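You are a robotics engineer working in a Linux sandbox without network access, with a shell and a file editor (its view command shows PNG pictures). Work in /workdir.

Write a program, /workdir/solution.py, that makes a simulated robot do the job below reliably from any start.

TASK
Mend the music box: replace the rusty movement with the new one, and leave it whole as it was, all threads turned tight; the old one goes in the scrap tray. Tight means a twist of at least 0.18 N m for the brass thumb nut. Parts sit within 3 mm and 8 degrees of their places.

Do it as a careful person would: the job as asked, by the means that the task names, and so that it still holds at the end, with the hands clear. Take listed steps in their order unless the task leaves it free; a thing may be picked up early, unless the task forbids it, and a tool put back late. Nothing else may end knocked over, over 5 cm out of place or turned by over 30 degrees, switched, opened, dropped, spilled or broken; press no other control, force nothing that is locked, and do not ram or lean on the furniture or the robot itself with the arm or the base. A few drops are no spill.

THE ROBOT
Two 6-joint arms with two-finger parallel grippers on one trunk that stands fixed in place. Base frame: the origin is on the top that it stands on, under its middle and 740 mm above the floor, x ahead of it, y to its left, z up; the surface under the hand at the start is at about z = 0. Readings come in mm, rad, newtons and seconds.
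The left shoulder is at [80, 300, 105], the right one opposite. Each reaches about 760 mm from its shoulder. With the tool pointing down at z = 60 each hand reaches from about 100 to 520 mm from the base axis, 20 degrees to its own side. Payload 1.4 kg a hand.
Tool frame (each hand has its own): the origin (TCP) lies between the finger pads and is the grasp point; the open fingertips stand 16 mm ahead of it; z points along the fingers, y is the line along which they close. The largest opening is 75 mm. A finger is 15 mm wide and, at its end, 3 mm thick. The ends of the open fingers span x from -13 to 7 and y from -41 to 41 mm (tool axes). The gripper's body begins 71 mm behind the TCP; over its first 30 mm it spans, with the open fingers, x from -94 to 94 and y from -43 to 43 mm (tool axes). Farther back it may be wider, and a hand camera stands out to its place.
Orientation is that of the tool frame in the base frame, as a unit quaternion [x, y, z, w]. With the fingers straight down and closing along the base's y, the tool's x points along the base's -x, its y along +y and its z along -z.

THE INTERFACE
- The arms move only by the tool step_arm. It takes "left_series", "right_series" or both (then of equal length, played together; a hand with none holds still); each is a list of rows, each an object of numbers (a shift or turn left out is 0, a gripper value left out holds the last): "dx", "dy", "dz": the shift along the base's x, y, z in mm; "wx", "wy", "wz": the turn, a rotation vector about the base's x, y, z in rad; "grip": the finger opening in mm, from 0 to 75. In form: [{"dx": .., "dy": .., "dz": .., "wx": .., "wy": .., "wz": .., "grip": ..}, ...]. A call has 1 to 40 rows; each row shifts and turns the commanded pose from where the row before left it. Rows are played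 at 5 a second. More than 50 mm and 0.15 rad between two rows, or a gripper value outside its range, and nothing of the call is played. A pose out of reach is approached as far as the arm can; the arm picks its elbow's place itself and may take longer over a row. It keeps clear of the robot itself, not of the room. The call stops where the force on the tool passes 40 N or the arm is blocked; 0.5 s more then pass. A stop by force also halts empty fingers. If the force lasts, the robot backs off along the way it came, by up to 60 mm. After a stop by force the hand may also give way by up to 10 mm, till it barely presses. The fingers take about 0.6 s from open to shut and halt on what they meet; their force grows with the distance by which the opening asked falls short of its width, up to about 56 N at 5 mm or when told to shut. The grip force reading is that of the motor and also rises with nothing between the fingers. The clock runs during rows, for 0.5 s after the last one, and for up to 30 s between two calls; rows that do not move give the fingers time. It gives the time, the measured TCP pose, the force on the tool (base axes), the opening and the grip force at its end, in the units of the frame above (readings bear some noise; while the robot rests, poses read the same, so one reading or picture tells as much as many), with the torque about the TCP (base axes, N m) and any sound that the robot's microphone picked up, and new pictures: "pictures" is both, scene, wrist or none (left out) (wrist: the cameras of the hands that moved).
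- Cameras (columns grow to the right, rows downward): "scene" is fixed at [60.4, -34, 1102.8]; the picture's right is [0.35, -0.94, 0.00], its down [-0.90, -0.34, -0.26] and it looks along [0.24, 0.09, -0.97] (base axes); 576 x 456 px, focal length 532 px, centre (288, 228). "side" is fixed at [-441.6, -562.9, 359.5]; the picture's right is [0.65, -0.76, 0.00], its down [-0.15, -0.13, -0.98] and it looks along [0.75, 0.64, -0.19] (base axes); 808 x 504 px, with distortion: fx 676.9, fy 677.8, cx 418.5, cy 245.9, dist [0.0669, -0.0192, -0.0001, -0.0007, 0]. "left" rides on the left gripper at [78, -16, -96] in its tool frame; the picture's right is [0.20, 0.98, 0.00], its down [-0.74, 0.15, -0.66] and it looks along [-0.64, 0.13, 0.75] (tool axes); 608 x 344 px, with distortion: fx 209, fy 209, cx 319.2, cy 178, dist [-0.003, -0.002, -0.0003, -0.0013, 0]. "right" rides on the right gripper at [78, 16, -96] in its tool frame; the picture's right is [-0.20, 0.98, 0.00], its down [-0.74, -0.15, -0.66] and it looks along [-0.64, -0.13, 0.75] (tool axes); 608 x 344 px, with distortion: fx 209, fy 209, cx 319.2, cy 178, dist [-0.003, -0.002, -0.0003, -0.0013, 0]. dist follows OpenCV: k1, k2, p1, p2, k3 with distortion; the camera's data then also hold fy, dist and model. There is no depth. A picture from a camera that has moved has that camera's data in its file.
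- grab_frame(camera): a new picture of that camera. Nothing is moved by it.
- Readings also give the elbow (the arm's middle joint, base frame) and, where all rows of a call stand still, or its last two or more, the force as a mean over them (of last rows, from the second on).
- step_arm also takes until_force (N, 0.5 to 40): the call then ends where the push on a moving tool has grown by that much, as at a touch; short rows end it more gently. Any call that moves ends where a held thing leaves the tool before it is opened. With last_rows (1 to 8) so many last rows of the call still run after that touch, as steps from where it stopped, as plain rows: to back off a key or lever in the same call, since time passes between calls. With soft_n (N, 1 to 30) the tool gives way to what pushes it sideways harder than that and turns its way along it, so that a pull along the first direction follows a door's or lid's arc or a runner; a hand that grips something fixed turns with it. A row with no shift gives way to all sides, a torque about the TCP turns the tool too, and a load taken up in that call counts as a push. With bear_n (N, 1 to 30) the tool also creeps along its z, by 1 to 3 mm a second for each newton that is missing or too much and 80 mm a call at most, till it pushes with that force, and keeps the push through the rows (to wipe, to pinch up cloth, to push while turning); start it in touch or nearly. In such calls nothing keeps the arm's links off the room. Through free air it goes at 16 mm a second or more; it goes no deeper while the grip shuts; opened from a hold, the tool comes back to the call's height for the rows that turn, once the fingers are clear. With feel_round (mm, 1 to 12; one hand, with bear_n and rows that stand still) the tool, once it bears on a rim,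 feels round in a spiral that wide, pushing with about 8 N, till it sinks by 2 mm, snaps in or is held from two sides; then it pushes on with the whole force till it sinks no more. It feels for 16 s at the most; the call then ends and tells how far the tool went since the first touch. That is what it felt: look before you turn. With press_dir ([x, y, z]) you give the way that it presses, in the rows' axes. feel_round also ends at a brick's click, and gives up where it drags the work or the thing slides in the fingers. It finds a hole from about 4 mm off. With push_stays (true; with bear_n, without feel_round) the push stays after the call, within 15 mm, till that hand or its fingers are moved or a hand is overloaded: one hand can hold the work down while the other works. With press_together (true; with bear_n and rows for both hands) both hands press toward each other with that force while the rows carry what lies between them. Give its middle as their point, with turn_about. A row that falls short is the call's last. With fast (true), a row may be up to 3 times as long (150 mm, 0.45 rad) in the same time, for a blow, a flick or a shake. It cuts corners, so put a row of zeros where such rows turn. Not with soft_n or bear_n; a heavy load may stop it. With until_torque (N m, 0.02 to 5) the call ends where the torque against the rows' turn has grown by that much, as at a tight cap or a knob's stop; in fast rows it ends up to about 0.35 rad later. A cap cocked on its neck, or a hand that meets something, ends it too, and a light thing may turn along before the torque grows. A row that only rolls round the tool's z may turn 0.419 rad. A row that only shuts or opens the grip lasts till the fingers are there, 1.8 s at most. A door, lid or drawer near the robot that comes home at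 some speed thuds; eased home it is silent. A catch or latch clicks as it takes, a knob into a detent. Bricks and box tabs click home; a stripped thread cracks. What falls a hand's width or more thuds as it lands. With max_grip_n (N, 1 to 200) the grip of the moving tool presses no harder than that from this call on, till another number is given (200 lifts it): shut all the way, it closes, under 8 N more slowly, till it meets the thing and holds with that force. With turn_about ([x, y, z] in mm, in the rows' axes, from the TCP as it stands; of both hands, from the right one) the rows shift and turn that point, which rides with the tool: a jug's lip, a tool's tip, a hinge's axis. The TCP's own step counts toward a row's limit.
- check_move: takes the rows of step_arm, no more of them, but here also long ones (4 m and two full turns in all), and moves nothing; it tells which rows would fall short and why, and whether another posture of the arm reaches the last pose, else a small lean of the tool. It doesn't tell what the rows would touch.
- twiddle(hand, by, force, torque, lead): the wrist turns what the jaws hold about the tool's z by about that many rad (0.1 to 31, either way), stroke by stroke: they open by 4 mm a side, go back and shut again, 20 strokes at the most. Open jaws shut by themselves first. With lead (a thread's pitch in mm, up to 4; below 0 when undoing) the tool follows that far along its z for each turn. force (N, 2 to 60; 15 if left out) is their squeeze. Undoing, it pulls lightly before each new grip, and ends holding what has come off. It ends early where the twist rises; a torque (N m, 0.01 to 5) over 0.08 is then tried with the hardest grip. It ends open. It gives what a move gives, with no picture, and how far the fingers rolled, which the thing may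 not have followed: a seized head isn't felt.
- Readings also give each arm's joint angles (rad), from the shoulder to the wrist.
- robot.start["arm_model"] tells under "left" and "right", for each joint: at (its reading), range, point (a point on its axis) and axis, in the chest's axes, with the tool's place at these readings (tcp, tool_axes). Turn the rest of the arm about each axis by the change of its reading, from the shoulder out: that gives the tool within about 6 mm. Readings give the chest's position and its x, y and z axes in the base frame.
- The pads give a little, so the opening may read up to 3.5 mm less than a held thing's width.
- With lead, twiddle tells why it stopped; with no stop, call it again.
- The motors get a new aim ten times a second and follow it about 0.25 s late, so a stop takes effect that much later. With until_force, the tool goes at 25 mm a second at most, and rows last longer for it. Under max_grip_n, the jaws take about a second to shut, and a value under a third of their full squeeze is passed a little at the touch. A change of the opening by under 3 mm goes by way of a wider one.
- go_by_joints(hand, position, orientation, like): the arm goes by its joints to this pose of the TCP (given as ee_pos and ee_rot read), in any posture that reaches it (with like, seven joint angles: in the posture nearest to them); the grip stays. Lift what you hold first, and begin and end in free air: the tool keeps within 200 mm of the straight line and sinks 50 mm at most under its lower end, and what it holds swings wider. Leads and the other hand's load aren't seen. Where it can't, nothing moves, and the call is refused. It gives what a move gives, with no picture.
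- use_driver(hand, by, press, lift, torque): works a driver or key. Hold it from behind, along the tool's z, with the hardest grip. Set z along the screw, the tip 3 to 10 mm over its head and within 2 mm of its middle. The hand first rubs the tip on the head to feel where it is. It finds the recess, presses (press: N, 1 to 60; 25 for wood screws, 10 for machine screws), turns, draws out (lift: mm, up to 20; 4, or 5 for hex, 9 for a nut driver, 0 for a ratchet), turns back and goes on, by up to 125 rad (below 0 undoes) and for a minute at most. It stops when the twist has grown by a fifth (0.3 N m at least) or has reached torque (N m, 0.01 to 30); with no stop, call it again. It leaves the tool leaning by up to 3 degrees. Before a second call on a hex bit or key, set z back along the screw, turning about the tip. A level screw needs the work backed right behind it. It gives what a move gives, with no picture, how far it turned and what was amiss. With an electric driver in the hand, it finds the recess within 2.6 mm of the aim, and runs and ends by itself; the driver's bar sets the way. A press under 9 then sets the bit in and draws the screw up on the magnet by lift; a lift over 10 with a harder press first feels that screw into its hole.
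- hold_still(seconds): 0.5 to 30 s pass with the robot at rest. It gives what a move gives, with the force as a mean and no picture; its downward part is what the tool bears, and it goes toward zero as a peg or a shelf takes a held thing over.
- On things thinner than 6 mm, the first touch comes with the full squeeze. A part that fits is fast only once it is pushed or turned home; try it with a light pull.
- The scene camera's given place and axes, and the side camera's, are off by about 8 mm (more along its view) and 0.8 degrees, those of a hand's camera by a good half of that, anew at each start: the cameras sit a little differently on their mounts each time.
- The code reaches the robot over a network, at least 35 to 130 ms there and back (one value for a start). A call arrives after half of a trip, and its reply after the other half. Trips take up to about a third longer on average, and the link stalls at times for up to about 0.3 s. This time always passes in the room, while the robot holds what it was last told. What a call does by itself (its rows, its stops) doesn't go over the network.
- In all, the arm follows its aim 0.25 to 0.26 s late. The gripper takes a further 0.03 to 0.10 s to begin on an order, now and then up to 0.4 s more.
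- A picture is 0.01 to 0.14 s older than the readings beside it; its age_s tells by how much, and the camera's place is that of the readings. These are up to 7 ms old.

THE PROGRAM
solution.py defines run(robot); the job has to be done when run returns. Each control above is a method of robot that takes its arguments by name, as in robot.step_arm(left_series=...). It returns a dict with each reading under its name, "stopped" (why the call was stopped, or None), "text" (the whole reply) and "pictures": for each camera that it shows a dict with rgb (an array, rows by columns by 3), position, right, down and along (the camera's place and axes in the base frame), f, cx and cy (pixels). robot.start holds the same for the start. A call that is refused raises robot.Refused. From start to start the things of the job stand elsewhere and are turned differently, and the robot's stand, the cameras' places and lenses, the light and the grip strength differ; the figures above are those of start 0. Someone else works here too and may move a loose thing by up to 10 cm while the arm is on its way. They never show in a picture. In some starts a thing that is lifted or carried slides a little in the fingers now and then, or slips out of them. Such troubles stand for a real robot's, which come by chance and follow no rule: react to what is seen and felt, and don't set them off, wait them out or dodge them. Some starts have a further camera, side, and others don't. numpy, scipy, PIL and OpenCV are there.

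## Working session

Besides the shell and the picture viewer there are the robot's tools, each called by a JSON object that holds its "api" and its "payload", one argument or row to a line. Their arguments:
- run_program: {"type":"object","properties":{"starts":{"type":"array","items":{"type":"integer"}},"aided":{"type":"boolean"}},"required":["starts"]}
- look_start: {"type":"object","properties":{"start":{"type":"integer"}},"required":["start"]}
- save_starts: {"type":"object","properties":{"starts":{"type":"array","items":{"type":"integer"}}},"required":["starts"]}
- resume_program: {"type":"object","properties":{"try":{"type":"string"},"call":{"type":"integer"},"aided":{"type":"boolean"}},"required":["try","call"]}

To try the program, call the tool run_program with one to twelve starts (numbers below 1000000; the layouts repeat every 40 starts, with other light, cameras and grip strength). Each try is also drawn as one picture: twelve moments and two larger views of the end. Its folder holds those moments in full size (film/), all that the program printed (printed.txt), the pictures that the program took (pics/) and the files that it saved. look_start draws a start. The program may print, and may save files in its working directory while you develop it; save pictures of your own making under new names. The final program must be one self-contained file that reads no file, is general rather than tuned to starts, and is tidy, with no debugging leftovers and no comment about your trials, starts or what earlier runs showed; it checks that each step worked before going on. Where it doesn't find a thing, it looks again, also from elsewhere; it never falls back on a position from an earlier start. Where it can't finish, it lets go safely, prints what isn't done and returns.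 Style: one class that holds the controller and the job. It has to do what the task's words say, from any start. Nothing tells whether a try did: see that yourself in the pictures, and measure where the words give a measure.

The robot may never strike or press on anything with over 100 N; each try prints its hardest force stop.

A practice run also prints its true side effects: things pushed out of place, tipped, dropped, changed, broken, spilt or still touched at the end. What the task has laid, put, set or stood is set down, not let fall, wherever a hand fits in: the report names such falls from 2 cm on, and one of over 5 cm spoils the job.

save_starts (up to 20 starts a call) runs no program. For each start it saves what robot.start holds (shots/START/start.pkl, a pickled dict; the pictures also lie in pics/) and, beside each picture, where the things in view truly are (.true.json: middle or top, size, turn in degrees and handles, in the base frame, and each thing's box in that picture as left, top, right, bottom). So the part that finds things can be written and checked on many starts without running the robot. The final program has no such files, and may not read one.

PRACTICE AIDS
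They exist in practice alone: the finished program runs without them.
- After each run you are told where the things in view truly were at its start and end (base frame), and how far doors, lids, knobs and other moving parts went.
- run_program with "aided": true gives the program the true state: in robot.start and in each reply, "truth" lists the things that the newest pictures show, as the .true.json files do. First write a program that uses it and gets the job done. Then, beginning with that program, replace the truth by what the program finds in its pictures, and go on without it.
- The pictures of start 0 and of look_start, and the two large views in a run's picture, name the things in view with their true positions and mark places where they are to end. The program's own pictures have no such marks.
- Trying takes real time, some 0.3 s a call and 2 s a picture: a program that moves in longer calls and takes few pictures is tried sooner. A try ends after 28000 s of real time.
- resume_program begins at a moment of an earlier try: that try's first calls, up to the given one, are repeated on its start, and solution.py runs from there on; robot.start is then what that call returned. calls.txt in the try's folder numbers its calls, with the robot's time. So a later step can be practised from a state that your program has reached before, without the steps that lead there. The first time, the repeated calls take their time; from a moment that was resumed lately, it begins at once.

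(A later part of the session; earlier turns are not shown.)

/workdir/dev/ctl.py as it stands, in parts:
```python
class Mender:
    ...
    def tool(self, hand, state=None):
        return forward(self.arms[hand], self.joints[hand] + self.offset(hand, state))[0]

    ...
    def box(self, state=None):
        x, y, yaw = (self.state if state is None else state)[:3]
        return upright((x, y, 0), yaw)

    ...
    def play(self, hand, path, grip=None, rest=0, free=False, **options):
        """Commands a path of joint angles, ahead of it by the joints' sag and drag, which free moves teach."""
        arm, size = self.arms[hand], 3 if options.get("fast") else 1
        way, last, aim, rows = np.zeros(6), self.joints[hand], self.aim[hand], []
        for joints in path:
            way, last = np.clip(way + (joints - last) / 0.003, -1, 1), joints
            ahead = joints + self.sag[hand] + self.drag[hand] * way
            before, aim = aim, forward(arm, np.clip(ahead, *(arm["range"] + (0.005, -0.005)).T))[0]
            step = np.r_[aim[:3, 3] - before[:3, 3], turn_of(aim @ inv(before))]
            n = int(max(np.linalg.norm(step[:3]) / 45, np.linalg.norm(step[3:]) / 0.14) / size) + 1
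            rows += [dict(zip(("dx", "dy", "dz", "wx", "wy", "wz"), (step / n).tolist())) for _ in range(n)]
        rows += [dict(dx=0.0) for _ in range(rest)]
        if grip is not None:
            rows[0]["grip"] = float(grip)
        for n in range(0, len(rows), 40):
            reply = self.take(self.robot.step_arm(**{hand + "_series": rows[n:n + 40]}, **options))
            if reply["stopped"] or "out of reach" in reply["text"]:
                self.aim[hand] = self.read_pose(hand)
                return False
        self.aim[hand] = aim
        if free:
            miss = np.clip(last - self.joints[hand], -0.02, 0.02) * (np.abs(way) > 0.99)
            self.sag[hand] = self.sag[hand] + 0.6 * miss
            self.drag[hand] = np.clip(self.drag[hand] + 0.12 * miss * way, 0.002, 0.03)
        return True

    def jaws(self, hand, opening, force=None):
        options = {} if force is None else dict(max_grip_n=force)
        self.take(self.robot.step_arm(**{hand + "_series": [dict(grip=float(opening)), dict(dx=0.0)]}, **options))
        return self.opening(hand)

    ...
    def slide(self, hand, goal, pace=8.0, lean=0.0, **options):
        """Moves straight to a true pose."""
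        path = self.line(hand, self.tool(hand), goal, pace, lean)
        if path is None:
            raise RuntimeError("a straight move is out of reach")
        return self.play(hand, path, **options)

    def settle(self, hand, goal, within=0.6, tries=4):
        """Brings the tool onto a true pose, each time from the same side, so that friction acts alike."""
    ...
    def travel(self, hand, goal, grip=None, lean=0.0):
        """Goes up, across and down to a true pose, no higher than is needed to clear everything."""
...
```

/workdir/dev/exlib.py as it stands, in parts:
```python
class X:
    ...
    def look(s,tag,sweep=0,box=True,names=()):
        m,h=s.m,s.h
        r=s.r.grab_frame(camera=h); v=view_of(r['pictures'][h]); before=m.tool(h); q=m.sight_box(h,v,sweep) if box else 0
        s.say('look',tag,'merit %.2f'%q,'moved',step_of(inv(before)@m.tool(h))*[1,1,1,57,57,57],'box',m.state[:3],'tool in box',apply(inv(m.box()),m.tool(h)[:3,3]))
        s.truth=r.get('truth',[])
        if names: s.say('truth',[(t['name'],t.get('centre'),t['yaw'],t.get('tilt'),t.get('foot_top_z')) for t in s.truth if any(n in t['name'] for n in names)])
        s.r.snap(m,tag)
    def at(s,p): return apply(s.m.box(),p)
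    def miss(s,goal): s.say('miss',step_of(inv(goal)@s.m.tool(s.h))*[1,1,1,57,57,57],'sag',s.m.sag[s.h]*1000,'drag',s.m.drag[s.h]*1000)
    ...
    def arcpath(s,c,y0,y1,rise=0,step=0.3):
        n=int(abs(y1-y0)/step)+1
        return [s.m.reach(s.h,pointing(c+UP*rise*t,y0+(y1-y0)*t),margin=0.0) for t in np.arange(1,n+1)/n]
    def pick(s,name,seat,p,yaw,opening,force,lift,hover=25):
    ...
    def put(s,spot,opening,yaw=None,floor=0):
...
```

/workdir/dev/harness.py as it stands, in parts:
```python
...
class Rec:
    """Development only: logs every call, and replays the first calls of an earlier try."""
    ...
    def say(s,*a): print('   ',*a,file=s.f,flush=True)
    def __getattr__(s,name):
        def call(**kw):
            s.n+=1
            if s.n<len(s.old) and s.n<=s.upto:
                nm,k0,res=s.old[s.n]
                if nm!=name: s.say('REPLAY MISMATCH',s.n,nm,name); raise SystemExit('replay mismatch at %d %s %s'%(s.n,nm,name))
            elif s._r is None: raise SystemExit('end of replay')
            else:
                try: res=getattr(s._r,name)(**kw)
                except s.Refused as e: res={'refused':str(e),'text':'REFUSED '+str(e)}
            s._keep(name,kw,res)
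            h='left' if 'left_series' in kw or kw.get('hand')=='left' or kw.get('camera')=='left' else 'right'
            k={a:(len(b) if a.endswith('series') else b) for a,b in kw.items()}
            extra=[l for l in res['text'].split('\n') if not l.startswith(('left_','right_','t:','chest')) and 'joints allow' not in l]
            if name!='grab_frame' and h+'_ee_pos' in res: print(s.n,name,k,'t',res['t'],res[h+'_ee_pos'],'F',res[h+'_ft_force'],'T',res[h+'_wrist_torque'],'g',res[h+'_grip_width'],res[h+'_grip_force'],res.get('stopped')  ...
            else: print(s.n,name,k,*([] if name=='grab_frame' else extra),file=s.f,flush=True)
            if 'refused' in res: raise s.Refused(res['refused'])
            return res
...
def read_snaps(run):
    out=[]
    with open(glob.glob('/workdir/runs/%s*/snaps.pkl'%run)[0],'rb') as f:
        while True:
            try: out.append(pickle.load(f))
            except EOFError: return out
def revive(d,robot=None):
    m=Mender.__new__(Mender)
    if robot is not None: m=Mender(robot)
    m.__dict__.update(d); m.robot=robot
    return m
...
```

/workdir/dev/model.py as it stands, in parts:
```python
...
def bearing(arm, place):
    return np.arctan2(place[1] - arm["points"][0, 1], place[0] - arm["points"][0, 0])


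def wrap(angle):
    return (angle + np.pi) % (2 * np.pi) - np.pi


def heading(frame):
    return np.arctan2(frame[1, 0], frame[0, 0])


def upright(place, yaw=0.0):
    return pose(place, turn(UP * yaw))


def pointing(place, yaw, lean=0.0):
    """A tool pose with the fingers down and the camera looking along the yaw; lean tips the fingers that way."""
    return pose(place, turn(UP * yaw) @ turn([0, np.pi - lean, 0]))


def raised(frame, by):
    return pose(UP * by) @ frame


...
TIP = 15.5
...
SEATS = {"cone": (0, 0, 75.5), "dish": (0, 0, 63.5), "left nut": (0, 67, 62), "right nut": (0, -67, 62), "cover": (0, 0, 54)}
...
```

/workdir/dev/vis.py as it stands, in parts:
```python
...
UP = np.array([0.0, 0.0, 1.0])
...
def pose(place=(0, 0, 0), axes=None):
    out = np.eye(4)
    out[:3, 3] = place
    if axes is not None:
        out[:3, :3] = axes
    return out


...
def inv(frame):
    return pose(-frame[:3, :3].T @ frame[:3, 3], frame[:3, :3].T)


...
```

```bash
cd /workdir; cat runs/007*/trace.txt | cut -c1-200 | grep -v "'left_series': 2}" | sed 's/step_arm //; s/left_series//'
```

```text
141 {'': 3} t 259.9 [241.4, 247.3, 81.8] F [2.9, 1.3, 0.3] T [-0.04, 0.02, 0.01] g 41.9 0.0 
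    miss [ 0.11 -2.02  0.11  0.37 -0.13  0.14] sag [ 1.21  1.53 -1.01 -4.26  0.    2.68] drag [5.24 6.69 8.8  4.15 4.   4.46]
142 {'': 2, 'max_grip_n': 30} t 261.5 [242.0, 247.0, 81.9] F [-0.8, 1.0, 0.1] T [-0.08, -0.05, 0.02] g 24.6 28.1 
143 {'': 12, 'fast': True} t 264.5 [238.7, 246.7, 82.7] F [1.5, -1.4, -1.8] T [0.01, -0.04, -0.07] g 24.6 27.9 
    miss [-0.63  0.28 -0.63 -0.05 -0.23  0.05] sag [ 1.21  1.53 -1.01 -4.26  0.    2.68] drag [5.24 6.69 8.8  4.15 4.   4.46]
145 {'': 13, 'fast': True} t 268.8 [244.1, 245.0, 82.1] F [1.3, -1.4, 1.0] T [-0.03, -0.07, 0.01] g 35.7 0.0 
    miss [-0.9   1.39  0.21  0.16 -0.42 -0.01] sag [ 2.79 -3.29  2.59 -4.24  4.54  4.11] drag [5.56 7.66 9.52 4.15 3.09 4.18]
147 {'': 12, 'fast': True} t 273.4 [238.1, 247.5, 82.3] F [2.5, -2.5, -1.4] T [0.1, -0.05, -0.05] g 24.6 29.0 
    miss [-1.31  1.    0.21 -0.08 -0.7  -0.11] sag [ 2.79 -3.29  2.59 -4.24  4.54  4.11] drag [5.56 7.66 9.52 4.15 3.09 4.18]
    pull -0.03744105751052018
149 grab_frame {'camera': 'left'}
    look nut merit 0.00 moved [0. 0. 0. 0. 0. 0.] box [244.18 177.52  -0.  ] tool in box [-1.37 68.57 84.02]
    truth [('brass thumb nut', [240.0, 247.0, 74.0], 59.0, 0, [67.0, 81.0]), ('brass thumb nut', [240.0, 113.0, 69.0], -90.0, 0, [62.0, 77.0])]
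150 {'': 1} t 275.3 [238.5, 247.2, 82.4] F [0.6, 0.4, -0.5] T [0.02, 0.04, 0.06] g 24.6 28.9 
152 {'': 13, 'fast': True} t 279.7 [242.7, 245.8, 82.5] F [3.5, -0.8, 1.5] T [-0.02, -0.02, -0.01] g 35.7 0.1 
    miss [-0.77 -0.23  0.27 -0.19 -0.12 -0.11] sag [ 1.23 -1.05  0.65 -2.39  5.53  1.34] drag [5.25 7.21 9.13 4.52 2.9  4.73]
154 {'': 12, 'fast': True} t 284.1 [237.9, 247.3, 82.9] F [3.0, -2.3, -1.1] T [-0.01, -0.05, -0.09] g 24.8 28.9 
    miss [-1.07  1.16  0.06 -0.15 -0.62 -0.02] sag [ 1.23 -1.05  0.65 -2.39  5.53  1.34] drag [5.25 7.21 9.13 4.52 2.9  4.73]
156 {'': 13, 'fast': True} t 288.4 [242.8, 246.1, 83.5] F [1.2, -1.1, 0.8] T [-0.04, -0.02, 0.01] g 35.8 0.0 
    miss [-0.44 -0.26 -0.3  -0.04 -0.14 -0.02] sag [ 1.04  0.11  0.84 -3.23  6.99  0.96] drag [5.21 6.98 9.17 4.35 2.6  4.81]
158 {'': 12, 'fast': True} t 293.0 [238.2, 247.5, 83.0] F [3.1, -2.0, -0.6] T [0.03, -0.02, -0.06] g 24.6 29.0 
    miss [-1.32  0.9   0.39 -0.14 -0.46 -0.02] sag [ 1.04  0.11  0.84 -3.23  6.99  0.96] drag [5.21 6.98 9.17 4.35 2.6  4.81]
    pull 1.3895751376164611
160 grab_frame {'camera': 'left'}
    look nut merit 0.00 moved [0. 0. 0. 0. 0. 0.] box [244.18 177.52  -0.  ] tool in box [-1.39 67.52 86.31]
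    truth [('brass thumb nut', [240.0, 247.0, 75.0], 89.0, 1, [68.0, 82.0]), ('brass thumb nut', [240.0, 113.0, 69.0], -90.0, 1, [62.0, 76.0])]
161 {'': 1} t 294.8 [238.5, 247.4, 82.7] F [0.7, -2.5, 1.7] T [0.1, -0.09, 0.06] g 24.6 28.6 
163 {'': 13, 'fast': True} t 299.2 [242.8, 247.6, 83.3] F [1.6, -1.8, 1.9] T [-0.01, -0.03, 0.08] g 35.7 0.1 
    miss [ 0.95 -0.87  0.35  0.15 -0.01  0.14] sag [ 3.91  1.09 -0.64 -4.3   7.23  5.29] drag [5.78 6.78 8.87 4.14 2.56 3.94]
165 {'': 12, 'fast': True} t 303.5 [239.1, 246.5, 85.5] F [2.4, -0.2, 0.6] T [-0.05, -0.03, -0.04] g 24.6 28.9 
    miss [-0.48 -0.12 -1.75  0.6  -0.26 -0.27] sag [ 3.91  1.09 -0.64 -4.3   7.23  5.29] drag [5.78 6.78 8.87 4.14 2.56 3.94]
167 {'': 13, 'fast': True} t 307.7 [242.8, 245.8, 84.6] F [1.3, 0.3, 0.9] T [-0.08, -0.03, 0.06] g 35.7 0.1 
    miss [-0.74 -0.16 -0.51  0.09  0.07 -0.02] sag [ 1.    0.38  0.95 -6.21  7.23  2.17] drag [5.2  6.92 9.19 3.76 2.56 4.57]
169 {'': 12, 'fast': True} t 312.1 [239.1, 248.4, 85.7] F [3.2, -0.7, 1.1] T [-0.06, -0.05, -0.06] g 24.6 28.4 
    miss [-2.38  0.18 -1.47  0.18 -0.48 -0.36] sag [ 1.    0.38  0.95 -6.21  7.23  2.17] drag [5.2  6.92 9.19 3.76 2.56 4.57]
    pull 4.46028368247363
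171 grab_frame {'camera': 'left'}
    look nut merit 0.00 moved [0. 0. 0. 0. 0. 0.] box [244.18 177.52  -0.  ] tool in box [ 0.87 67.95 90.24]
    truth [('brass thumb nut', [241.0, 247.0, 79.0], 116.0, 0, [72.0, 86.0]), ('brass thumb nut', [241.0, 114.0, 69.0], -90.0, 0, [62.0, 76.0])]
172 {'': 1} t 313.9 [239.0, 247.8, 83.1] F [3.0, -0.4, 3.7] T [0.03, 0.15, -0.04] g 24.6 28.6 
174 {'': 13, 'fast': True} t 318.3 [243.3, 246.8, 83.9] F [1.3, -0.9, 1.6] T [0.01, 0.0, 0.02] g 35.6 0.0 
    miss [ 0.41 -0.1   0.63 -0.16  0.05  0.29] sag [ 1.61  2.75 -2.26 -3.71  6.57  5.87] drag [5.32 6.45 8.55 4.26 2.69 3.83]
176 {'': 12, 'fast': True} t 322.4 [253.2, 258.4, 83.6] F [-2.9, 1.5, -3.2] T [-0.05, -0.05, 0.03] g 0.0 12.2 stopped in row 11 (left hand): the held thing left the tool; the comma
    miss [-12.9  -11.54   1.37   1.36  -4.37  45.59] sag [ 1.61  2.75 -2.26 -3.71  6.57  5.87] drag [5.32 6.45 8.55 4.26 2.69 3.83]
178 {'': 14, 'fast': True} t 326.9 [242.9, 241.8, 86.6] F [1.6, -0.2, 0.6] T [-0.01, -0.02, 0.0] g 36.0 0.1 
    miss [-4.45  1.5  -1.55  0.29  0.58 -0.03] sag [-10.39  -5.6    6.2   -7.63   0.91  -6.13] drag [ 2.92  8.12 10.24  3.47  3.82  6.23]
180 {'': 12, 'fast': True} t 330.6 [258.2, 243.2, 86.0] F [-3.6, 0.4, -2.1] T [0.04, -0.03, 0.07] g 0.6 0.3 stopped in row 8 (left hand): the held thing left the tool; the commande
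    miss [  2.36 -17.22  -0.48   3.64  -1.91  95.96] sag [-10.39  -5.6    6.2   -7.63   0.91  -6.13] drag [ 2.92  8.12 10.24  3.47  3.82  6.23]
181 {'': 40} t 339.2 [249.7, 249.5, 90.7] F [1.3, -0.6, -0.9] T [0.04, -0.08, -0.1] g 0.0 45.7 
182 {'': 4} t 340.6 [249.4, 249.5, 90.6] F [4.1, -1.2, 1.1] T [0.08, -0.01, -0.04] g 0.0 45.5 
    pull 5.753415817442416
183 grab_frame {'camera': 'left'}
    look nut merit 0.00 moved [0. 0. 0. 0. 0. 0.] box [244.18 177.52  -0.  ] tool in box [10.44 70.52 92.39]
    truth [('brass thumb nut', [237.0, 247.0, 75.0], 117.0, 2, [67.0, 83.0]), ('brass thumb nut', [238.0, 113.0, 70.0], -90.0, 2, [63.0, 78.0])]
185 grab_frame {'camera': 'left'}
    look nut lifted merit 0.00 moved [0. 0. 0. 0. 0. 0.] box [244.18 177.52  -0.  ] tool in box [  8.14  73.78 107.92]
    truth [('brass thumb nut', [239.0, 247.0, 74.0], 117.0, 0, [67.0, 81.0]), ('brass thumb nut', [240.0, 113.0, 69.0], -90.0, 0, [62.0, 76.0])]
```

```bash
cd /workdir; grep -E "^(17[0-9]|18[0-2]) " runs/007*/trace.txt | cut -c1-500; cat runs/007*/printed.txt | tail -5
```

```text
170 step_arm {'left_series': 2} t 313.0 [239.8, 247.0, 88.7] F [-1.7, 1.6, -2.8] T [-0.05, -0.02, 0.02] g 24.6 28.5 
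171 grab_frame {'camera': 'left'}
172 step_arm {'left_series': 1} t 313.9 [239.0, 247.8, 83.1] F [3.0, -0.4, 3.7] T [0.03, 0.15, -0.04] g 24.6 28.6 
173 step_arm {'left_series': 2} t 315.1 [238.8, 247.5, 83.0] F [2.7, 0.9, 1.7] T [0.05, 0.05, -0.02] g 35.6 0.1 
174 step_arm {'left_series': 13, 'fast': True} t 318.3 [243.3, 246.8, 83.9] F [1.3, -0.9, 1.6] T [0.01, 0.0, 0.02] g 35.6 0.0 
175 step_arm {'left_series': 2} t 319.7 [243.0, 247.0, 83.8] F [2.0, -0.6, 1.4] T [0.05, 0.05, 0.01] g 24.8 28.0 
176 step_arm {'left_series': 12, 'fast': True} t 322.4 [253.2, 258.4, 83.6] F [-2.9, 1.5, -3.2] T [-0.05, -0.05, 0.03] g 0.0 12.2 stopped in row 11 (left hand): the held thing left the tool; the commanded pose is now the measured one stopped in row 11 (left hand): the held thing left the tool; the commanded pose is now the measured one
177 step_arm {'left_series': 2} t 323.6 [252.8, 257.3, 84.0] F [-2.1, 0.5, -2.1] T [0.04, -0.06, 0.0] g 36.0 0.0 
178 step_arm {'left_series': 14, 'fast': True} t 326.9 [242.9, 241.8, 86.6] F [1.6, -0.2, 0.6] T [-0.01, -0.02, 0.0] g 36.0 0.1 
179 step_arm {'left_series': 2} t 328.5 [241.1, 242.6, 86.2] F [2.3, 0.7, 0.4] T [-0.1, 0.08, 0.02] g 25.1 28.8 
180 step_arm {'left_series': 12, 'fast': True} t 330.6 [258.2, 243.2, 86.0] F [-3.6, 0.4, -2.1] T [0.04, -0.03, 0.07] g 0.6 0.3 stopped in row 8 (left hand): the held thing left the tool; the commanded pose is now the measured one stopped in row 8 (left hand): the held thing left the tool; the commanded pose is now the measured one
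181 step_arm {'left_series': 40} t 339.2 [249.7, 249.5, 90.7] F [1.3, -0.6, -0.9] T [0.04, -0.08, -0.1] g 0.0 45.7 
182 step_arm {'left_series': 4} t 340.6 [249.4, 249.5, 90.6] F [4.1, -1.2, 1.1] T [0.08, -0.01, -0.04] g 0.0 45.5 
```

View /workdir/runs/007_start38/film.png

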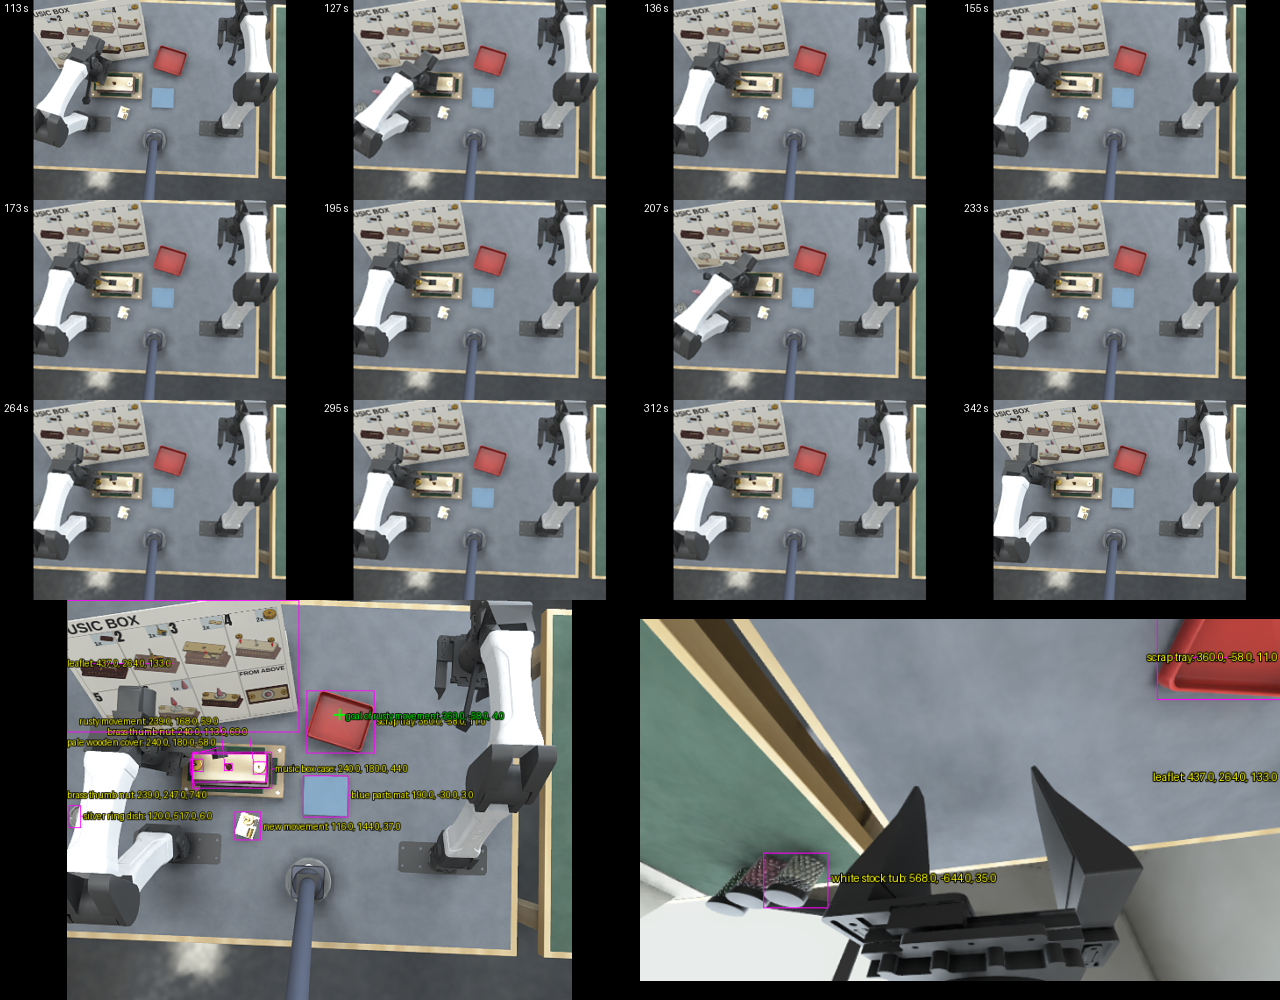

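```bash
cd /workdir; cat > dev/ex4.py <<'E'
def run(robot):
    robot=Rec(robot,n0=171); d=[s for s in read_snaps('007') if s[0]==171][0][2]; m=revive(d,robot); h='left'; x=X(robot,m,h); say=robot.say; arm=m.arms[h]
    p=x.at((0,67,65+TIP+2.7+6*0.43)); az=bearing(arm,p); A=1.7
    def tr(): x.look('nut',box=False,names=['nut'])
    m.slide(h,pointing(p,az+A)); tr()
    m.jaws(h,36); tr()
    m.play(h,x.arcpath(p,az+A,az),fast=True,rest=1,free=True); m.jaws(h,0); tr()
    y=az
    for d in (0.1,0.1,0.2,0.4,-0.4,-0.4,-0.4,-0.4,-0.4,0.4,0.4):
        m.play(h,x.arcpath(p,y,y+d,step=0.13),rest=2); y+=d; x.miss(pointing(p,y)); tr()
E
cat dev/vis.py dev/model.py dev/ctl.py dev/harness.py dev/exlib.py dev/ex4.py > solution.py
```

```text
(no output)
```

{"api": "resume_program", "payload": {
  "try": "007_start38",
  "call": 171,
  "aided": true
}}

```text
start 38: the program ran to its end; ended at 338 s after 29 calls; force stops 0; side effects: music nut0 is still touched; picture: runs/008_start38/film.png
truly, at the start (base frame, mm): new movement middle [116.0, 144.0, 37.0], turned 163.0 degrees; pale wooden cover middle [240.0, 180.0, 58.0], turned -90.0 degrees; silver ring dish middle [240.0, 180.0, 70.0], turned -90.0 degrees; pink ring cone middle [240.0, 180.0, 103.0], turned -90.0 degrees; brass thumb nut middle [240.0, 247.0, 69.0], turned -90.0 degrees; brass thumb nut middle [240.0, 113.0, 69.0], turned -90.0 degrees; music scrap top [360.0, -58.0, 4.0], turned -105.0 degrees; leaflet middle [437.0, 264.0, 133.0], turned -79.0 degrees; music box case middle [240.0, 180.0, 44.0], turned -90.0 degrees; scrap tray middle [360.0, -58.0, 11.0], turned -105.0 degrees; blue parts mat middle [190.0, -30.0, 3.0], turned -90.0 degrees; white stock tub middle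 [568.0, -644.0, 35.0], turned -90.0 degrees
truly, at the end (base frame, mm): new movement middle [116.0, 144.0, 37.0], turned 163.0 degrees; pale wooden cover middle [240.0, 181.0, 58.0], turned -90.0 degrees; silver ring dish middle [120.0, 517.0, 6.0], turned 19.0 degrees; pink ring cone middle [196.0, 447.0, 28.0], turned -9.0 degrees; brass thumb nut middle [240.0, 248.0, 74.0], turned 52.0 degrees; brass thumb nut middle [240.0, 114.0, 69.0], turned -90.0 degrees; rusty movement middle [239.0, 168.0, 59.0], turned -90.0 degrees; music scrap top [360.0, -58.0, 4.0], turned -105.0 degrees; music box case middle [240.0, 181.0, 44.0], turned -90.0 degrees; leaflet middle [437.0, 264.0, 133.0], turned -79.0 degrees; scrap tray middle [360.0, -58.0, 11.0], turned -105.0 degrees; blue parts mat middle [190.0, -30.0, 3.0], turned -90.0 degrees; white stock tub middle [568.0, -644.0, 35.0], turned -90.0 degrees
```

```bash
cd /workdir; cat runs/008*/trace.txt | cut -c1-200 | grep -v "grab_frame\|look nut" | sed 's/step_arm //; s/left_series//; s/sag.*//; s/brass thumb //g'
```

```text
172 {'': 1} t 313.9 [239.1, 247.9, 83.1] F [2.1, -0.8, 0.1] T [0.04, 0.12, -0.06] g 24.6 28.3 
    truth [('nut', [240.0, 248.0, 74.0], 116.0, 0, [67.0, 81.0]), ('nut', [241.0, 114.0, 69.0], -90.0, 0, [62.0, 76.0])]
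174 {'': 2} t 315.2 [238.7, 247.6, 82.7] F [0.8, 0.1, 1.8] T [-0.01, 0.05, -0.02] g 35.6 0.0 
    truth [('nut', [240.0, 248.0, 74.0], 116.0, 0, [67.0, 81.0]), ('nut', [241.0, 114.0, 69.0], -90.0, 0, [62.0, 76.0])]
176 {'': 7, 'fast': True} t 317.3 [243.4, 249.2, 83.6] F [-0.9, 1.4, -0.6] T [0.05, 0.0, 0.06] g 35.6 0.1 
177 {'': 2} t 318.6 [243.0, 247.8, 83.6] F [-1.7, 1.4, -0.5] T [-0.01, 0.02, 0.05] g 24.9 28.0 
    truth [('nut', [240.0, 248.0, 74.0], 116.0, 0, [67.0, 81.0]), ('nut', [240.0, 114.0, 69.0], -90.0, 0, [62.0, 76.0])]
179 {'': 3} t 319.9 [242.0, 248.4, 83.8] F [-0.6, -0.5, -1.4] T [0.04, -0.05, -0.16] g 24.9 28.5 
    miss [-0.5   0.21  1.16  0.04 -0.21  1.09] 
    truth [('nut', [239.0, 247.0, 74.0], 119.0, 0, [67.0, 81.0]), ('nut', [241.0, 113.0, 69.0], -89.0, 0, [62.0, 76.0])]
181 {'': 3} t 321.2 [242.9, 248.7, 83.9] F [-1.2, -0.3, -0.2] T [-0.02, -0.04, -0.16] g 24.6 26.9 
    miss [-1.61  0.6   1.04  0.08 -0.19  0.83] 
    truth [('nut', [239.0, 247.0, 74.0], 119.0, 0, [67.0, 81.0]), ('nut', [241.0, 113.0, 69.0], -89.0, 0, [62.0, 76.0])]
183 {'': 4} t 322.7 [240.4, 249.3, 83.8] F [-0.1, -2.7, -0.2] T [0.14, -0.06, -0.28] g 24.6 27.6 
    miss [ 0.32  1.2   1.1   0.28 -0.26  1.85] 
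    truth [('nut', [239.0, 247.0, 74.0], 119.0, 0, [67.0, 81.0]), ('nut', [241.0, 113.0, 69.0], -89.0, 0, [62.0, 76.0])]
185 {'': 6} t 324.6 [243.5, 250.9, 83.5] F [3.0, -0.5, 1.5] T [0.0, 0.05, -0.26] g 24.8 27.3 
    miss [-4.59  1.08  1.2   0.37 -1.53  1.75] 
    truth [('nut', [239.0, 247.0, 74.0], 119.0, 0, [67.0, 81.0]), ('nut', [241.0, 113.0, 69.0], -89.0, 0, [62.0, 76.0])]
187 {'': 6} t 326.5 [244.9, 248.1, 83.7] F [-1.4, 2.5, -1.8] T [-0.12, -0.05, 0.05] g 24.8 27.0 
    miss [-4.08 -0.5   1.13  0.04 -1.29  0.02] 
    truth [('nut', [239.0, 247.0, 74.0], 98.0, 0, [67.0, 81.0]), ('nut', [241.0, 113.0, 69.0], -89.0, 0, [62.0, 76.0])]
189 {'': 6} t 328.4 [245.6, 246.3, 83.6] F [-0.5, -0.2, -1.0] T [-0.01, -0.07, 0.04] g 24.6 26.9 
    miss [-4.35 -0.8   1.32  0.04 -0.9  -0.  ] 
    truth [('nut', [239.0, 247.0, 74.0], 76.0, 0, [67.0, 81.0]), ('nut', [241.0, 113.0, 69.0], -89.0, 0, [62.0, 76.0])]
191 {'': 6} t 330.2 [245.2, 245.0, 83.9] F [2.2, -2.4, -0.3] T [0.19, -0.06, 0.09] g 24.6 27.5 
    miss [-4.16 -0.69  1.03  0.14 -1.03 -0.55] 
    truth [('nut', [239.0, 248.0, 74.0], 53.0, 0, [67.0, 81.0]), ('nut', [239.0, 114.0, 69.0], -90.0, 0, [62.0, 76.0])]
193 {'': 6} t 332.1 [244.1, 243.5, 84.1] F [1.8, -2.1, 0.2] T [0.07, -0.01, 0.08] g 24.6 27.4 
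    miss [-4.3  -1.05  0.79  0.29 -1.26 -0.36] 
    truth [('nut', [240.0, 248.0, 74.0], 30.0, 0, [67.0, 81.0]), ('nut', [240.0, 114.0, 69.0], -90.0, 0, [62.0, 76.0])]
195 {'': 6} t 334.0 [242.6, 242.1, 83.9] F [1.2, -1.7, 0.3] T [-0.04, 0.03, 0.08] g 24.6 27.3 
    miss [-5.05 -1.17  0.89  0.17 -1.56 -0.12] 
    truth [('nut', [240.0, 248.0, 74.0], 7.0, 0, [67.0, 81.0]), ('nut', [240.0, 114.0, 69.0], -90.0, 0, [62.0, 76.0])]
197 {'': 6} t 335.9 [245.0, 244.0, 84.1] F [-3.3, -0.3, -2.5] T [0.0, -0.11, -0.05] g 24.6 27.5 
    miss [-4.25 -0.01  0.79  0.38 -1.31  0.15] 
    truth [('nut', [240.0, 248.0, 74.0], 29.0, 0, [67.0, 81.0]), ('nut', [240.0, 114.0, 69.0], -90.0, 0, [62.0, 76.0])]
199 {'': 6} t 337.8 [245.6, 245.9, 84.0] F [-3.8, -0.4, -0.4] T [0.13, -0.16, -0.08] g 24.6 27.5 
    miss [-3.87  0.27  0.93  0.28 -1.31  0.28] 
    truth [('nut', [240.0, 248.0, 74.0], 52.0, 0, [67.0, 81.0]), ('nut', [240.0, 114.0, 69.0], -90.0, 0, [62.0, 76.0])]
```

```bash
cd /workdir; cat > dev/ex5.py <<'E'
def run(robot):
    robot=Rec(robot,n0=200); d=read_snaps('008')[-1]; m=revive(d[2],robot); h='left'; x=X(robot,m,h); say=robot.say; arm=m.arms[h]; say(d[0])
    p=x.at((0,67,65+TIP+5)); az=bearing(arm,p); A=1.75
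    def tr(): x.look('nut',box=False,names=['nut'])
    m.jaws(h,36)
    y=wrap(heading(m.tool(h))+np.pi)
    for k in range(10):
        m.play(h,x.arcpath(p,y,az+A),fast=True,rest=1,free=True); x.miss(pointing(p,az+A)); m.jaws(h,0)
        ok=m.play(h,x.arcpath(p,az+A,az-A,-0.45),fast=True,until_torque=0.15); p=p-UP*0.45; y=az-A; x.miss(pointing(p,y))
        if k==9 or not ok: tr()
        m.jaws(h,36)
        if not ok: y=wrap(heading(m.tool(h))+np.pi); break
    m.play(h,x.arcpath(p,y,az+A),fast=True,rest=1,free=True); x.settle(pointing(p,az+A),within=1); m.jaws(h,0,200); y=az+A; tr()
    hard=0
    for k in range(45):
        step=0.04 if hard else 0.12
        m.play(h,x.arcpath(p,y,y-step,step=0.13),rest=2); y-=step; x.miss(pointing(p,y))
        if m.now['left_wrist_torque'][2]>0.15 or hard: hard+=1; tr()
        if hard>12 or y<az-A: break
    m.jaws(h,40); tr()
E
cat dev/vis.py dev/model.py dev/ctl.py dev/harness.py dev/exlib.py dev/ex5.py > solution.py; tail -2 runs/008*/calls.txt
```

```text
199 337.8 s step_arm
200 337.9 s grab_frame
```

{"api": "resume_program", "payload": {
  "try": "008_start38",
  "call": 200,
  "aided": true
}}

```text
start 38: the program ran to its end; ended at 481 s after 92 calls; force stops 0; side effects: none; picture: runs/009_start38/film.png
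truly, at the start (base frame, mm): new movement middle [116.0, 144.0, 37.0], turned 163.0 degrees; pale wooden cover middle [240.0, 180.0, 58.0], turned -90.0 degrees; silver ring dish middle [240.0, 180.0, 70.0], turned -90.0 degrees; pink ring cone middle [240.0, 180.0, 103.0], turned -90.0 degrees; brass thumb nut middle [240.0, 247.0, 69.0], turned -90.0 degrees; brass thumb nut middle [240.0, 113.0, 69.0], turned -90.0 degrees; music scrap top [360.0, -58.0, 4.0], turned -105.0 degrees; leaflet middle [437.0, 264.0, 133.0], turned -79.0 degrees; music box case middle [240.0, 180.0, 44.0], turned -90.0 degrees; scrap tray middle [360.0, -58.0, 11.0], turned -105.0 degrees; blue parts mat middle [190.0, -30.0, 3.0], turned -90.0 degrees; white stock tub middle [568.0, -644.0, 35.0], turned -90.0 degrees
truly, at the end (base frame, mm): new movement middle [116.0, 144.0, 37.0], turned 163.0 degrees; pale wooden cover middle [240.0, 180.0, 58.0], turned -91.0 degrees; silver ring dish middle [120.0, 517.0, 6.0], turned 19.0 degrees; pink ring cone middle [196.0, 447.0, 28.0], turned -9.0 degrees; brass thumb nut middle [241.0, 247.0, 69.0], turned 70.0 degrees; brass thumb nut middle [239.0, 113.0, 69.0], turned -90.0 degrees; rusty movement middle [240.0, 168.0, 59.0], turned -91.0 degrees; music scrap top [360.0, -58.0, 4.0], turned -105.0 degrees; music box case middle [240.0, 180.0, 44.0], turned -91.0 degrees; leaflet middle [437.0, 264.0, 133.0], turned -79.0 degrees; scrap tray middle [360.0, -58.0, 11.0], turned -105.0 degrees; blue parts mat middle [190.0, -30.0, 3.0], turned -90.0 degrees; white stock tub middle [568.0, -644.0, 35.0], turned -90.0 degrees
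```

```bash
cd /workdir; cat runs/009*/trace.txt | cut -c1-250 | grep -v "grab_frame\|look nut\|'left_series': 2}" | sed 's/step_arm //; s/left_series//; s/sag.*//; s/brass thumb //g; s/), (.nut.*//' | awk '/^ /{printf "%s",$0; next}{printf "\n%s",$0}'
```

```text
    200
202 {'': 9, 'fast': True} t 341.5 [239.7, 246.6, 82.7] F [1.6, -0.6, 0.6] T [-0.03, -0.01, -0.03] g 35.7 0.0     miss [-0.72 -0.71  1.28  0.59 -0.21  0.07] 
204 {'': 12, 'fast': True, 'until_torque': 0.15} t 346.4 [242.7, 245.9, 83.2] F [2.1, -0.7, 0.6] T [-0.15, -0.09, 0.1] g 24.6 28.7     miss [-0.61 -0.29  0.68  0.44 -0.22 -0.21] 
206 {'': 13, 'fast': True} t 350.6 [238.7, 247.1, 84.1] F [1.8, 0.2, 1.8] T [-0.04, -0.03, -0.04] g 35.6 0.1     miss [-1.11  0.35 -0.49 -0.14 -0.26 -0.25] 
208 {'': 12, 'fast': True, 'until_torque': 0.15} t 355.4 [242.3, 246.1, 84.1] F [2.5, -1.5, 1.6] T [0.03, 0.0, 0.06] g 24.8 28.5     miss [-0.61 -0.75 -0.67  0.22 -0.09  0.05] 
210 {'': 13, 'fast': True} t 359.8 [238.7, 246.0, 83.2] F [0.9, -0.6, -0.2] T [0.0, -0.01, -0.05] g 35.8 0.0     miss [ 0.    0.22 -0.05 -0.05 -0.03  0.16] 
212 {'': 12, 'fast': True, 'until_torque': 0.15} t 365.1 [243.3, 246.4, 83.9] F [1.5, -1.0, 1.9] T [0.1, -0.19, 0.07] g 24.6 29.1     miss [ 0.1   0.01 -0.91  0.35  0.12 -0.21] 
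214 {'': 13, 'fast': True} t 369.5 [239.0, 245.1, 83.2] F [2.5, -1.0, 1.5] T [0.06, -0.06, 0.0] g 35.7 0.0     miss [ 0.86 -0.18 -0.52  0.12  0.13 -0.09] 
216 {'': 12, 'fast': True, 'until_torque': 0.15} t 374.5 [243.7, 246.9, 83.6] F [2.9, -1.2, 2.3] T [-0.01, -0.17, 0.07] g 24.9 28.4     miss [ 0.73  0.14 -1.06  0.29  0.22 -0.21] 
218 {'': 13, 'fast': True} t 378.8 [239.3, 246.1, 82.7] F [2.6, -0.9, 1.8] T [-0.02, -0.03, -0.01] g 35.8 0.0     miss [-0.19 -0.37 -0.46  0.04  0.21 -0.09] 
220 {'': 12, 'fast': True, 'until_torque': 0.15} t 383.8 [243.6, 246.7, 83.0] F [4.5, -1.7, 3.1] T [0.01, 0.01, 0.06] g 24.6 29.4     miss [ 0.5   0.14 -0.91  0.1   0.5   0.1 ] 
222 {'': 13, 'fast': True} t 388.2 [238.6, 245.9, 81.8] F [2.0, -0.1, 0.6] T [-0.02, -0.03, -0.05] g 35.7 0.2     miss [ 0.11  0.29  0.01 -0.13  0.06  0.16] 
224 {'': 12, 'fast': True, 'until_torque': 0.15} t 393.9 [243.7, 247.0, 82.5] F [1.7, -0.7, 0.2] T [0.04, -0.15, 0.04] g 24.9 28.5     miss [ 0.82  0.11 -0.86  0.38  0.28 -0.06] 
226 {'': 13, 'fast': True} t 398.1 [238.7, 245.8, 82.5] F [2.4, -0.7, 2.4] T [0.03, 0.0, -0.04] g 35.8 0.1     miss [ 0.2   0.19 -1.17  0.11 -0.03 -0.09] 
228 {'': 12, 'fast': True, 'until_torque': 0.15} t 403.1 [244.0, 246.6, 82.9] F [1.1, -1.3, 2.6] T [-0.04, -0.22, 0.09] g 24.6 29.2     miss [ 0.59  0.55 -1.71  0.39  0.28 -0.21] 
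230 {'': 13, 'fast': True} t 407.5 [237.6, 245.6, 81.0] F [1.3, -0.5, 1.9] T [0.0, -0.06, -0.05] g 35.7 0.0     miss [ 0.53  1.25 -0.1   0.03 -0.1  -0.09] 
232 {'': 12, 'fast': True, 'until_torque': 0.15} t 413.1 [243.8, 247.1, 81.5] F [2.2, -1.2, 2.1] T [-0.03, -0.19, 0.08] g 24.8 28.0     miss [ 0.94  0.16 -0.75  0.26  0.47 -0.41] 
234 {'': 13, 'fast': True} t 417.4 [238.8, 246.8, 80.1] F [2.4, -0.6, 0.9] T [0.05, 0.03, -0.02] g 35.8 0.1     miss [-0.82  0.18  0.36 -0.13  0.05  0.16] 
236 {'': 12, 'fast': True, 'until_torque': 0.15} t 422.8 [243.3, 245.7, 80.9] F [2.0, -2.8, 0.8] T [-0.04, -0.11, 0.05] g 24.6 28.6     miss [-0.54  0.35 -0.6   0.35  0.12 -0.05] 
238 {'': 13, 'fast': True} t 427.2 [240.3, 245.5, 79.8] F [2.2, -1.7, 1.5] T [0.01, -0.07, -0.04] g 35.6 0.0     miss [ 0.32 -1.46  0.17  0.2   0.05 -0.09] 
240 {'': 12, 'fast': True, 'until_torque': 0.15} t 432.4 [243.5, 246.9, 80.5] F [4.2, 0.0, 1.2] T [0.09, 0.07, 0.1] g 24.8 28.7     miss [ 0.63 -0.01 -0.65  0.23  0.31 -0.06]     truth [('nut', [240.0, 248.0, 69.0], -150.0, 0, [62.0, 76.0]
243 {'': 13, 'fast': True} t 436.8 [238.6, 245.7, 80.7] F [1.5, 0.2, 1.0] T [-0.01, 0.0, -0.03] g 35.8 0.1 
244 {'': 7} t 438.8 [238.0, 247.0, 78.4] F [-1.0, -1.5, -0.4] T [0.02, -0.03, 0.04] g 35.8 0.1 
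245 {'': 7} t 440.8 [237.7, 246.0, 79.7] F [0.5, 0.1, 0.7] T [0.02, 0.04, 0.02] g 35.8 0.0 
246 {'': 7} t 442.8 [238.4, 245.6, 80.1] F [0.5, -0.8, 1.9] T [0.04, 0.01, 0.08] g 35.8 0.0     miss [ 0.43  0.44 -0.56  0.12  0.13 -0.09] 
247 {'': 2, 'max_grip_n': 200} t 443.9 [238.4, 245.3, 79.7] F [-1.3, -0.1, 0.8] T [0.07, -0.07, -0.03] g 24.5 58.8     truth [('nut', [240.0, 248.0, 69.0], -150.0, 0, [62.0, 76.0]
249 {'': 3} t 445.2 [238.8, 245.3, 80.0] F [-3.0, -0.4, -2.4] T [0.0, -0.06, 0.09] g 24.5 59.5     miss [ 0.93 -0.08 -0.36 -0.26  0.18 -0.04] 
250 {'': 3} t 446.4 [238.8, 245.6, 80.1] F [-1.6, -1.4, -1.8] T [0.07, 0.06, 0.05] g 24.5 59.2     miss [ 0.88 -0.1  -0.38 -0.23  0.29  0.24] 
251 {'': 3} t 447.6 [238.6, 245.8, 80.0] F [-1.5, -0.6, -1.6] T [0.03, -0.11, 0.11] g 24.5 59.0     miss [ 1.04  0.04 -0.21 -0.22  0.24  0.11] 
252 {'': 3} t 448.8 [238.7, 245.9, 80.2] F [-2.9, 1.3, -1.2] T [-0.15, -0.12, 0.06] g 24.5 59.1     miss [ 1.16 -0.13 -0.34 -0.18  0.36  0.06] 
253 {'': 3} t 449.9 [238.8, 246.2, 80.0] F [-1.2, 1.6, -2.0] T [-0.1, 0.01, 0.06] g 24.5 58.8     miss [ 1.12 -0.18 -0.06 -0.33  0.37  0.26] 
254 {'': 3} t 451.1 [238.7, 246.5, 79.9] F [-2.7, 1.5, -1.3] T [-0.14, -0.01, 0.08] g 24.5 58.9     miss [ 1.23 -0.06  0.08 -0.18  0.28  0.13] 
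255 {'': 3} t 452.3 [239.1, 247.0, 80.1] F [-3.5, 1.1, -1.4] T [-0.11, -0.11, 0.09] g 24.5 58.9     miss [ 0.88 -0.07 -0.05 -0.23  0.35  0.14] 
256 {'': 3} t 453.5 [239.1, 247.2, 80.3] F [-2.2, 1.2, -1.6] T [-0.1, 0.05, 0.06] g 24.5 59.7     miss [ 1.04 -0.05 -0.21 -0.13  0.36  0.02] 
257 {'': 3} t 454.7 [239.4, 247.5, 80.4] F [-2.0, 1.5, -1.5] T [-0.15, -0.06, 0.07] g 24.5 58.8     miss [ 0.91 -0.07 -0.25 -0.19  0.55  0.05] 
258 {'': 3} t 455.9 [239.4, 247.6, 80.5] F [-3.1, -0.1, -1.2] T [0.19, 0.14, 0.1] g 24.5 59.1     miss [ 1.14 -0.15 -0.32 -0.07  0.44 -0.  ] 
259 {'': 3} t 457.1 [239.6, 247.9, 80.6] F [-1.8, 0.4, -2.2] T [0.19, 0.11, 0.03] g 24.5 59.1     miss [ 1.14 -0.09 -0.38 -0.08  0.42 -0.09] 
260 {'': 3} t 458.2 [240.0, 247.7, 80.6] F [-3.1, 1.3, -1.3] T [-0.05, -0.1, 0.09] g 24.5 58.2     miss [ 0.99 -0.52 -0.34 -0.1   0.63 -0.09] 
261 {'': 3} t 459.4 [240.1, 248.1, 80.6] F [0.7, -0.4, 1.8] T [0.31, 0.04, 0.08] g 24.5 59.1     miss [ 1.1  -0.3  -0.32  0.01  0.5  -0.2 ] 
262 {'': 3} t 460.6 [240.2, 248.2, 80.6] F [0.3, -0.7, 0.0] T [0.25, 0.06, 0.08] g 24.5 58.7     miss [ 1.22 -0.4  -0.31 -0.01  0.37 -0.4 ] 
263 {'': 3} t 461.8 [240.5, 248.1, 80.6] F [-2.6, 0.9, -0.2] T [0.17, -0.16, 0.08] g 24.5 59.1     miss [ 1.09 -0.64 -0.29 -0.02  0.48 -0.55] 
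264 {'': 3} t 463.0 [240.8, 248.5, 80.5] F [1.2, -0.6, 2.8] T [0.26, -0.15, 0.13] g 24.5 58.4     miss [ 1.12 -0.35 -0.18  0.08  0.45 -1.2 ] 
265 {'': 3} t 464.2 [241.3, 248.5, 80.6] F [0.7, 0.1, 1.8] T [0.18, -0.2, 0.19] g 24.5 59.0     miss [ 0.86 -0.29 -0.28  0.1   0.56 -1.65]     truth [('nut', [241.0, 247.0, 69.0], 95.0, 0, [62.0, 76.0]
267 {'': 3} t 465.4 [241.2, 248.5, 80.5] F [-0.6, 1.3, 1.4] T [0.11, -0.15, 0.28] g 24.5 58.9     miss [ 1.   -0.42 -0.17 -0.05  0.48 -1.66]     truth [('nut', [241.0, 247.0, 69.0], 93.0, 0, [62.0, 76.0]
269 {'': 3} t 466.7 [241.3, 248.5, 80.5] F [1.5, -1.0, 2.0] T [0.26, -0.2, 0.23] g 24.5 59.3     miss [ 0.97 -0.42 -0.18  0.16  0.41 -1.88]     truth [('nut', [241.0, 247.0, 69.0], 91.0, 0, [62.0, 76.0]
271 {'': 3} t 468.0 [241.6, 248.2, 80.7] F [-1.2, 0.3, 0.4] T [0.04, -0.19, 0.29] g 24.5 58.9     miss [ 0.59 -0.53 -0.38  0.05  0.45 -2.1 ]     truth [('nut', [241.0, 247.0, 69.0], 89.0, 0, [62.0, 76.0]
273 {'': 3} t 469.3 [241.6, 248.1, 80.7] F [2.4, 0.8, 1.4] T [-0.04, -0.21, 0.38] g 24.5 58.5     miss [ 0.58 -0.66 -0.38  0.09  0.55 -1.97]     truth [('nut', [241.0, 247.0, 69.0], 86.0, 0, [62.0, 76.0]
275 {'': 3} t 470.6 [241.7, 248.1, 80.7] F [1.1, 0.6, 1.0] T [-0.03, -0.1, 0.41] g 24.5 58.6     miss [ 0.53 -0.63 -0.38  0.04  0.45 -2.51]     truth [('nut', [241.0, 247.0, 69.0], 85.0, 0, [62.0, 76.0]
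277 {'': 3} t 471.8 [241.8, 248.1, 80.7] F [1.3, 0.4, 1.3] T [0.0, -0.16, 0.34] g 24.5 59.3     miss [ 0.51 -0.6  -0.39  0.14  0.41 -2.55]     truth [('nut', [241.0, 247.0, 69.0], 82.0, 0, [62.0, 76.0]
279 {'': 3} t 473.1 [241.9, 248.1, 80.7] F [2.0, 0.2, 1.5] T [-0.04, -0.11, 0.42] g 24.5 58.9     miss [ 0.48 -0.57 -0.39  0.03  0.45 -2.73]     truth [('nut', [241.0, 247.0, 69.0], 80.0, 0, [62.0, 76.0]
281 {'': 3} t 474.4 [242.1, 248.1, 80.6] F [3.0, 0.3, 1.8] T [0.08, -0.13, 0.41] g 24.5 59.2     miss [ 0.4  -0.45 -0.31  0.14  0.16 -2.61]     truth [('nut', [241.0, 247.0, 69.0], 78.0, 0, [62.0, 76.0]
283 {'': 3} t 475.7 [242.3, 248.1, 80.6] F [3.0, 0.8, 2.9] T [-0.07, -0.01, 0.45] g 24.5 58.4     miss [ 0.33 -0.33 -0.32  0.13  0.16 -2.96]     truth [('nut', [241.0, 247.0, 69.0], 76.0, 0, [62.0, 76.0]
285 {'': 3} t 476.9 [242.4, 248.1, 80.6] F [3.6, 0.5, 2.4] T [-0.09, 0.05, 0.54] g 24.5 59.0     miss [ 0.32 -0.29 -0.32  0.12  0.16 -3.1 ]     truth [('nut', [241.0, 247.0, 69.0], 74.0, 0, [62.0, 76.0]
287 {'': 3} t 478.2 [242.4, 248.1, 80.6] F [2.9, 0.2, 2.7] T [-0.08, 0.12, 0.49] g 24.5 59.6     miss [ 0.37 -0.33 -0.32  0.01  0.22 -3.28]     truth [('nut', [241.0, 247.0, 69.0], 72.0, 0, [62.0, 76.0]
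289 {'': 3} t 479.5 [242.3, 247.9, 80.8] F [2.5, 2.5, 0.7] T [-0.08, -0.01, 0.53] g 24.5 58.8     miss [ 0.29 -0.56 -0.53 -0.    0.22 -3.47]     truth [('nut', [241.0, 247.0, 69.0], 70.0, 0, [62.0, 76.0]    truth [('nut', [241.0, 247.0, 69.0], 70.0, 0, [62.0, 76.0]
```

```bash
cd /workdir; cat > dev/ex6.py <<'E'
def run(robot):
    robot=Rec(robot,n0=171); d=[s for s in read_snaps('007') if s[0]==171][0][2]; m=revive(d,robot); h='left'; x=X(robot,m,h); say=robot.say; arm=m.arms[h]
    def hold(name,tips):
        m.held[h]=(name,inv(m.tool(h))@upright(m.tool(h)[:3,3]-UP*(TIP+tips))); m.on_box.remove(name)
    hold('left nut',2.5); m.slide(h,raised(m.tool(h),20)); x.look('nut lifted',names=['nut']); x.put((205,365),45)
    p=x.at((0,-67,66+TIP)); az=bearing(arm,p); A=1.8
    m.travel(h,pointing(p+UP*40,az-A),grip=38); x.look('nut above'); p=x.at((0,-67,66+TIP)); m.slide(h,pointing(p,az-A),5,rest=1,free=True); x.miss(pointing(p,az-A)); x.look('nut around')
    total=2*np.pi*6+1.5; n=int(total/(2*A))+1; size=total/n; say('strokes',n,size)
    for k in range(n):
        m.jaws(h,0,30 if k==0 else None); rise=size/2/np.pi*0.8
        m.play(h,x.arcpath(p,az-A,az-A+size,rise+(2.5 if k==n-1 else 1)),fast=True); p=p+UP*rise; x.miss(pointing(p,az-A+size))
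        if k==n-1: break
        m.jaws(h,36); m.play(h,x.arcpath(p,az-A+size,az-A),fast=True,rest=1,free=True)
    m.slide(h,raised(m.tool(h),8),4); x.look('nut up',box=False,names=['nut'])
    hold('right nut',4); m.slide(h,raised(m.tool(h),20)); x.look('nut lifted',names=['nut']); x.put((245,535),45)
    for y in (-67,67):
        p=x.at((0,y,110)); az=bearing(arm,p)
        for sw in (-1.3,1.3): m.travel(h,pointing(p,az+sw),grip=75); x.look('stud')
    x.pick('cover',m.box()@pose(SEATS['cover']),x.at((0,0,55.5+TIP)),m.state[2]-np.pi/2,75,25,50,hover=45); x.look('cover',names=['cover'])
    x.put((95,620),75,yaw=np.pi); x.look('cover',box=False,names=['cover'])
    az=bearing(arm,x.at((0,0,0)))
    for sw,z,off in ((1.5,125,0),(0.7,125,0),(0,125,0),(-0.7,125,0),(-1.5,125,0),(-1.5,125,45),(-0.7,125,45),(0,125,45),(0.7,125,45),(1.5,125,45)):
        m.travel(h,pointing(x.at((0,-8,z))+off*np.array([np.cos(az+sw),np.sin(az+sw),0]),az+sw),lean=0.3); x.look('inside',names=['rusty'] if sw==0 else ())
E
cat dev/vis.py dev/model.py dev/ctl.py dev/harness.py dev/exlib.py dev/ex6.py > solution.py
```

```text
(no output)
```

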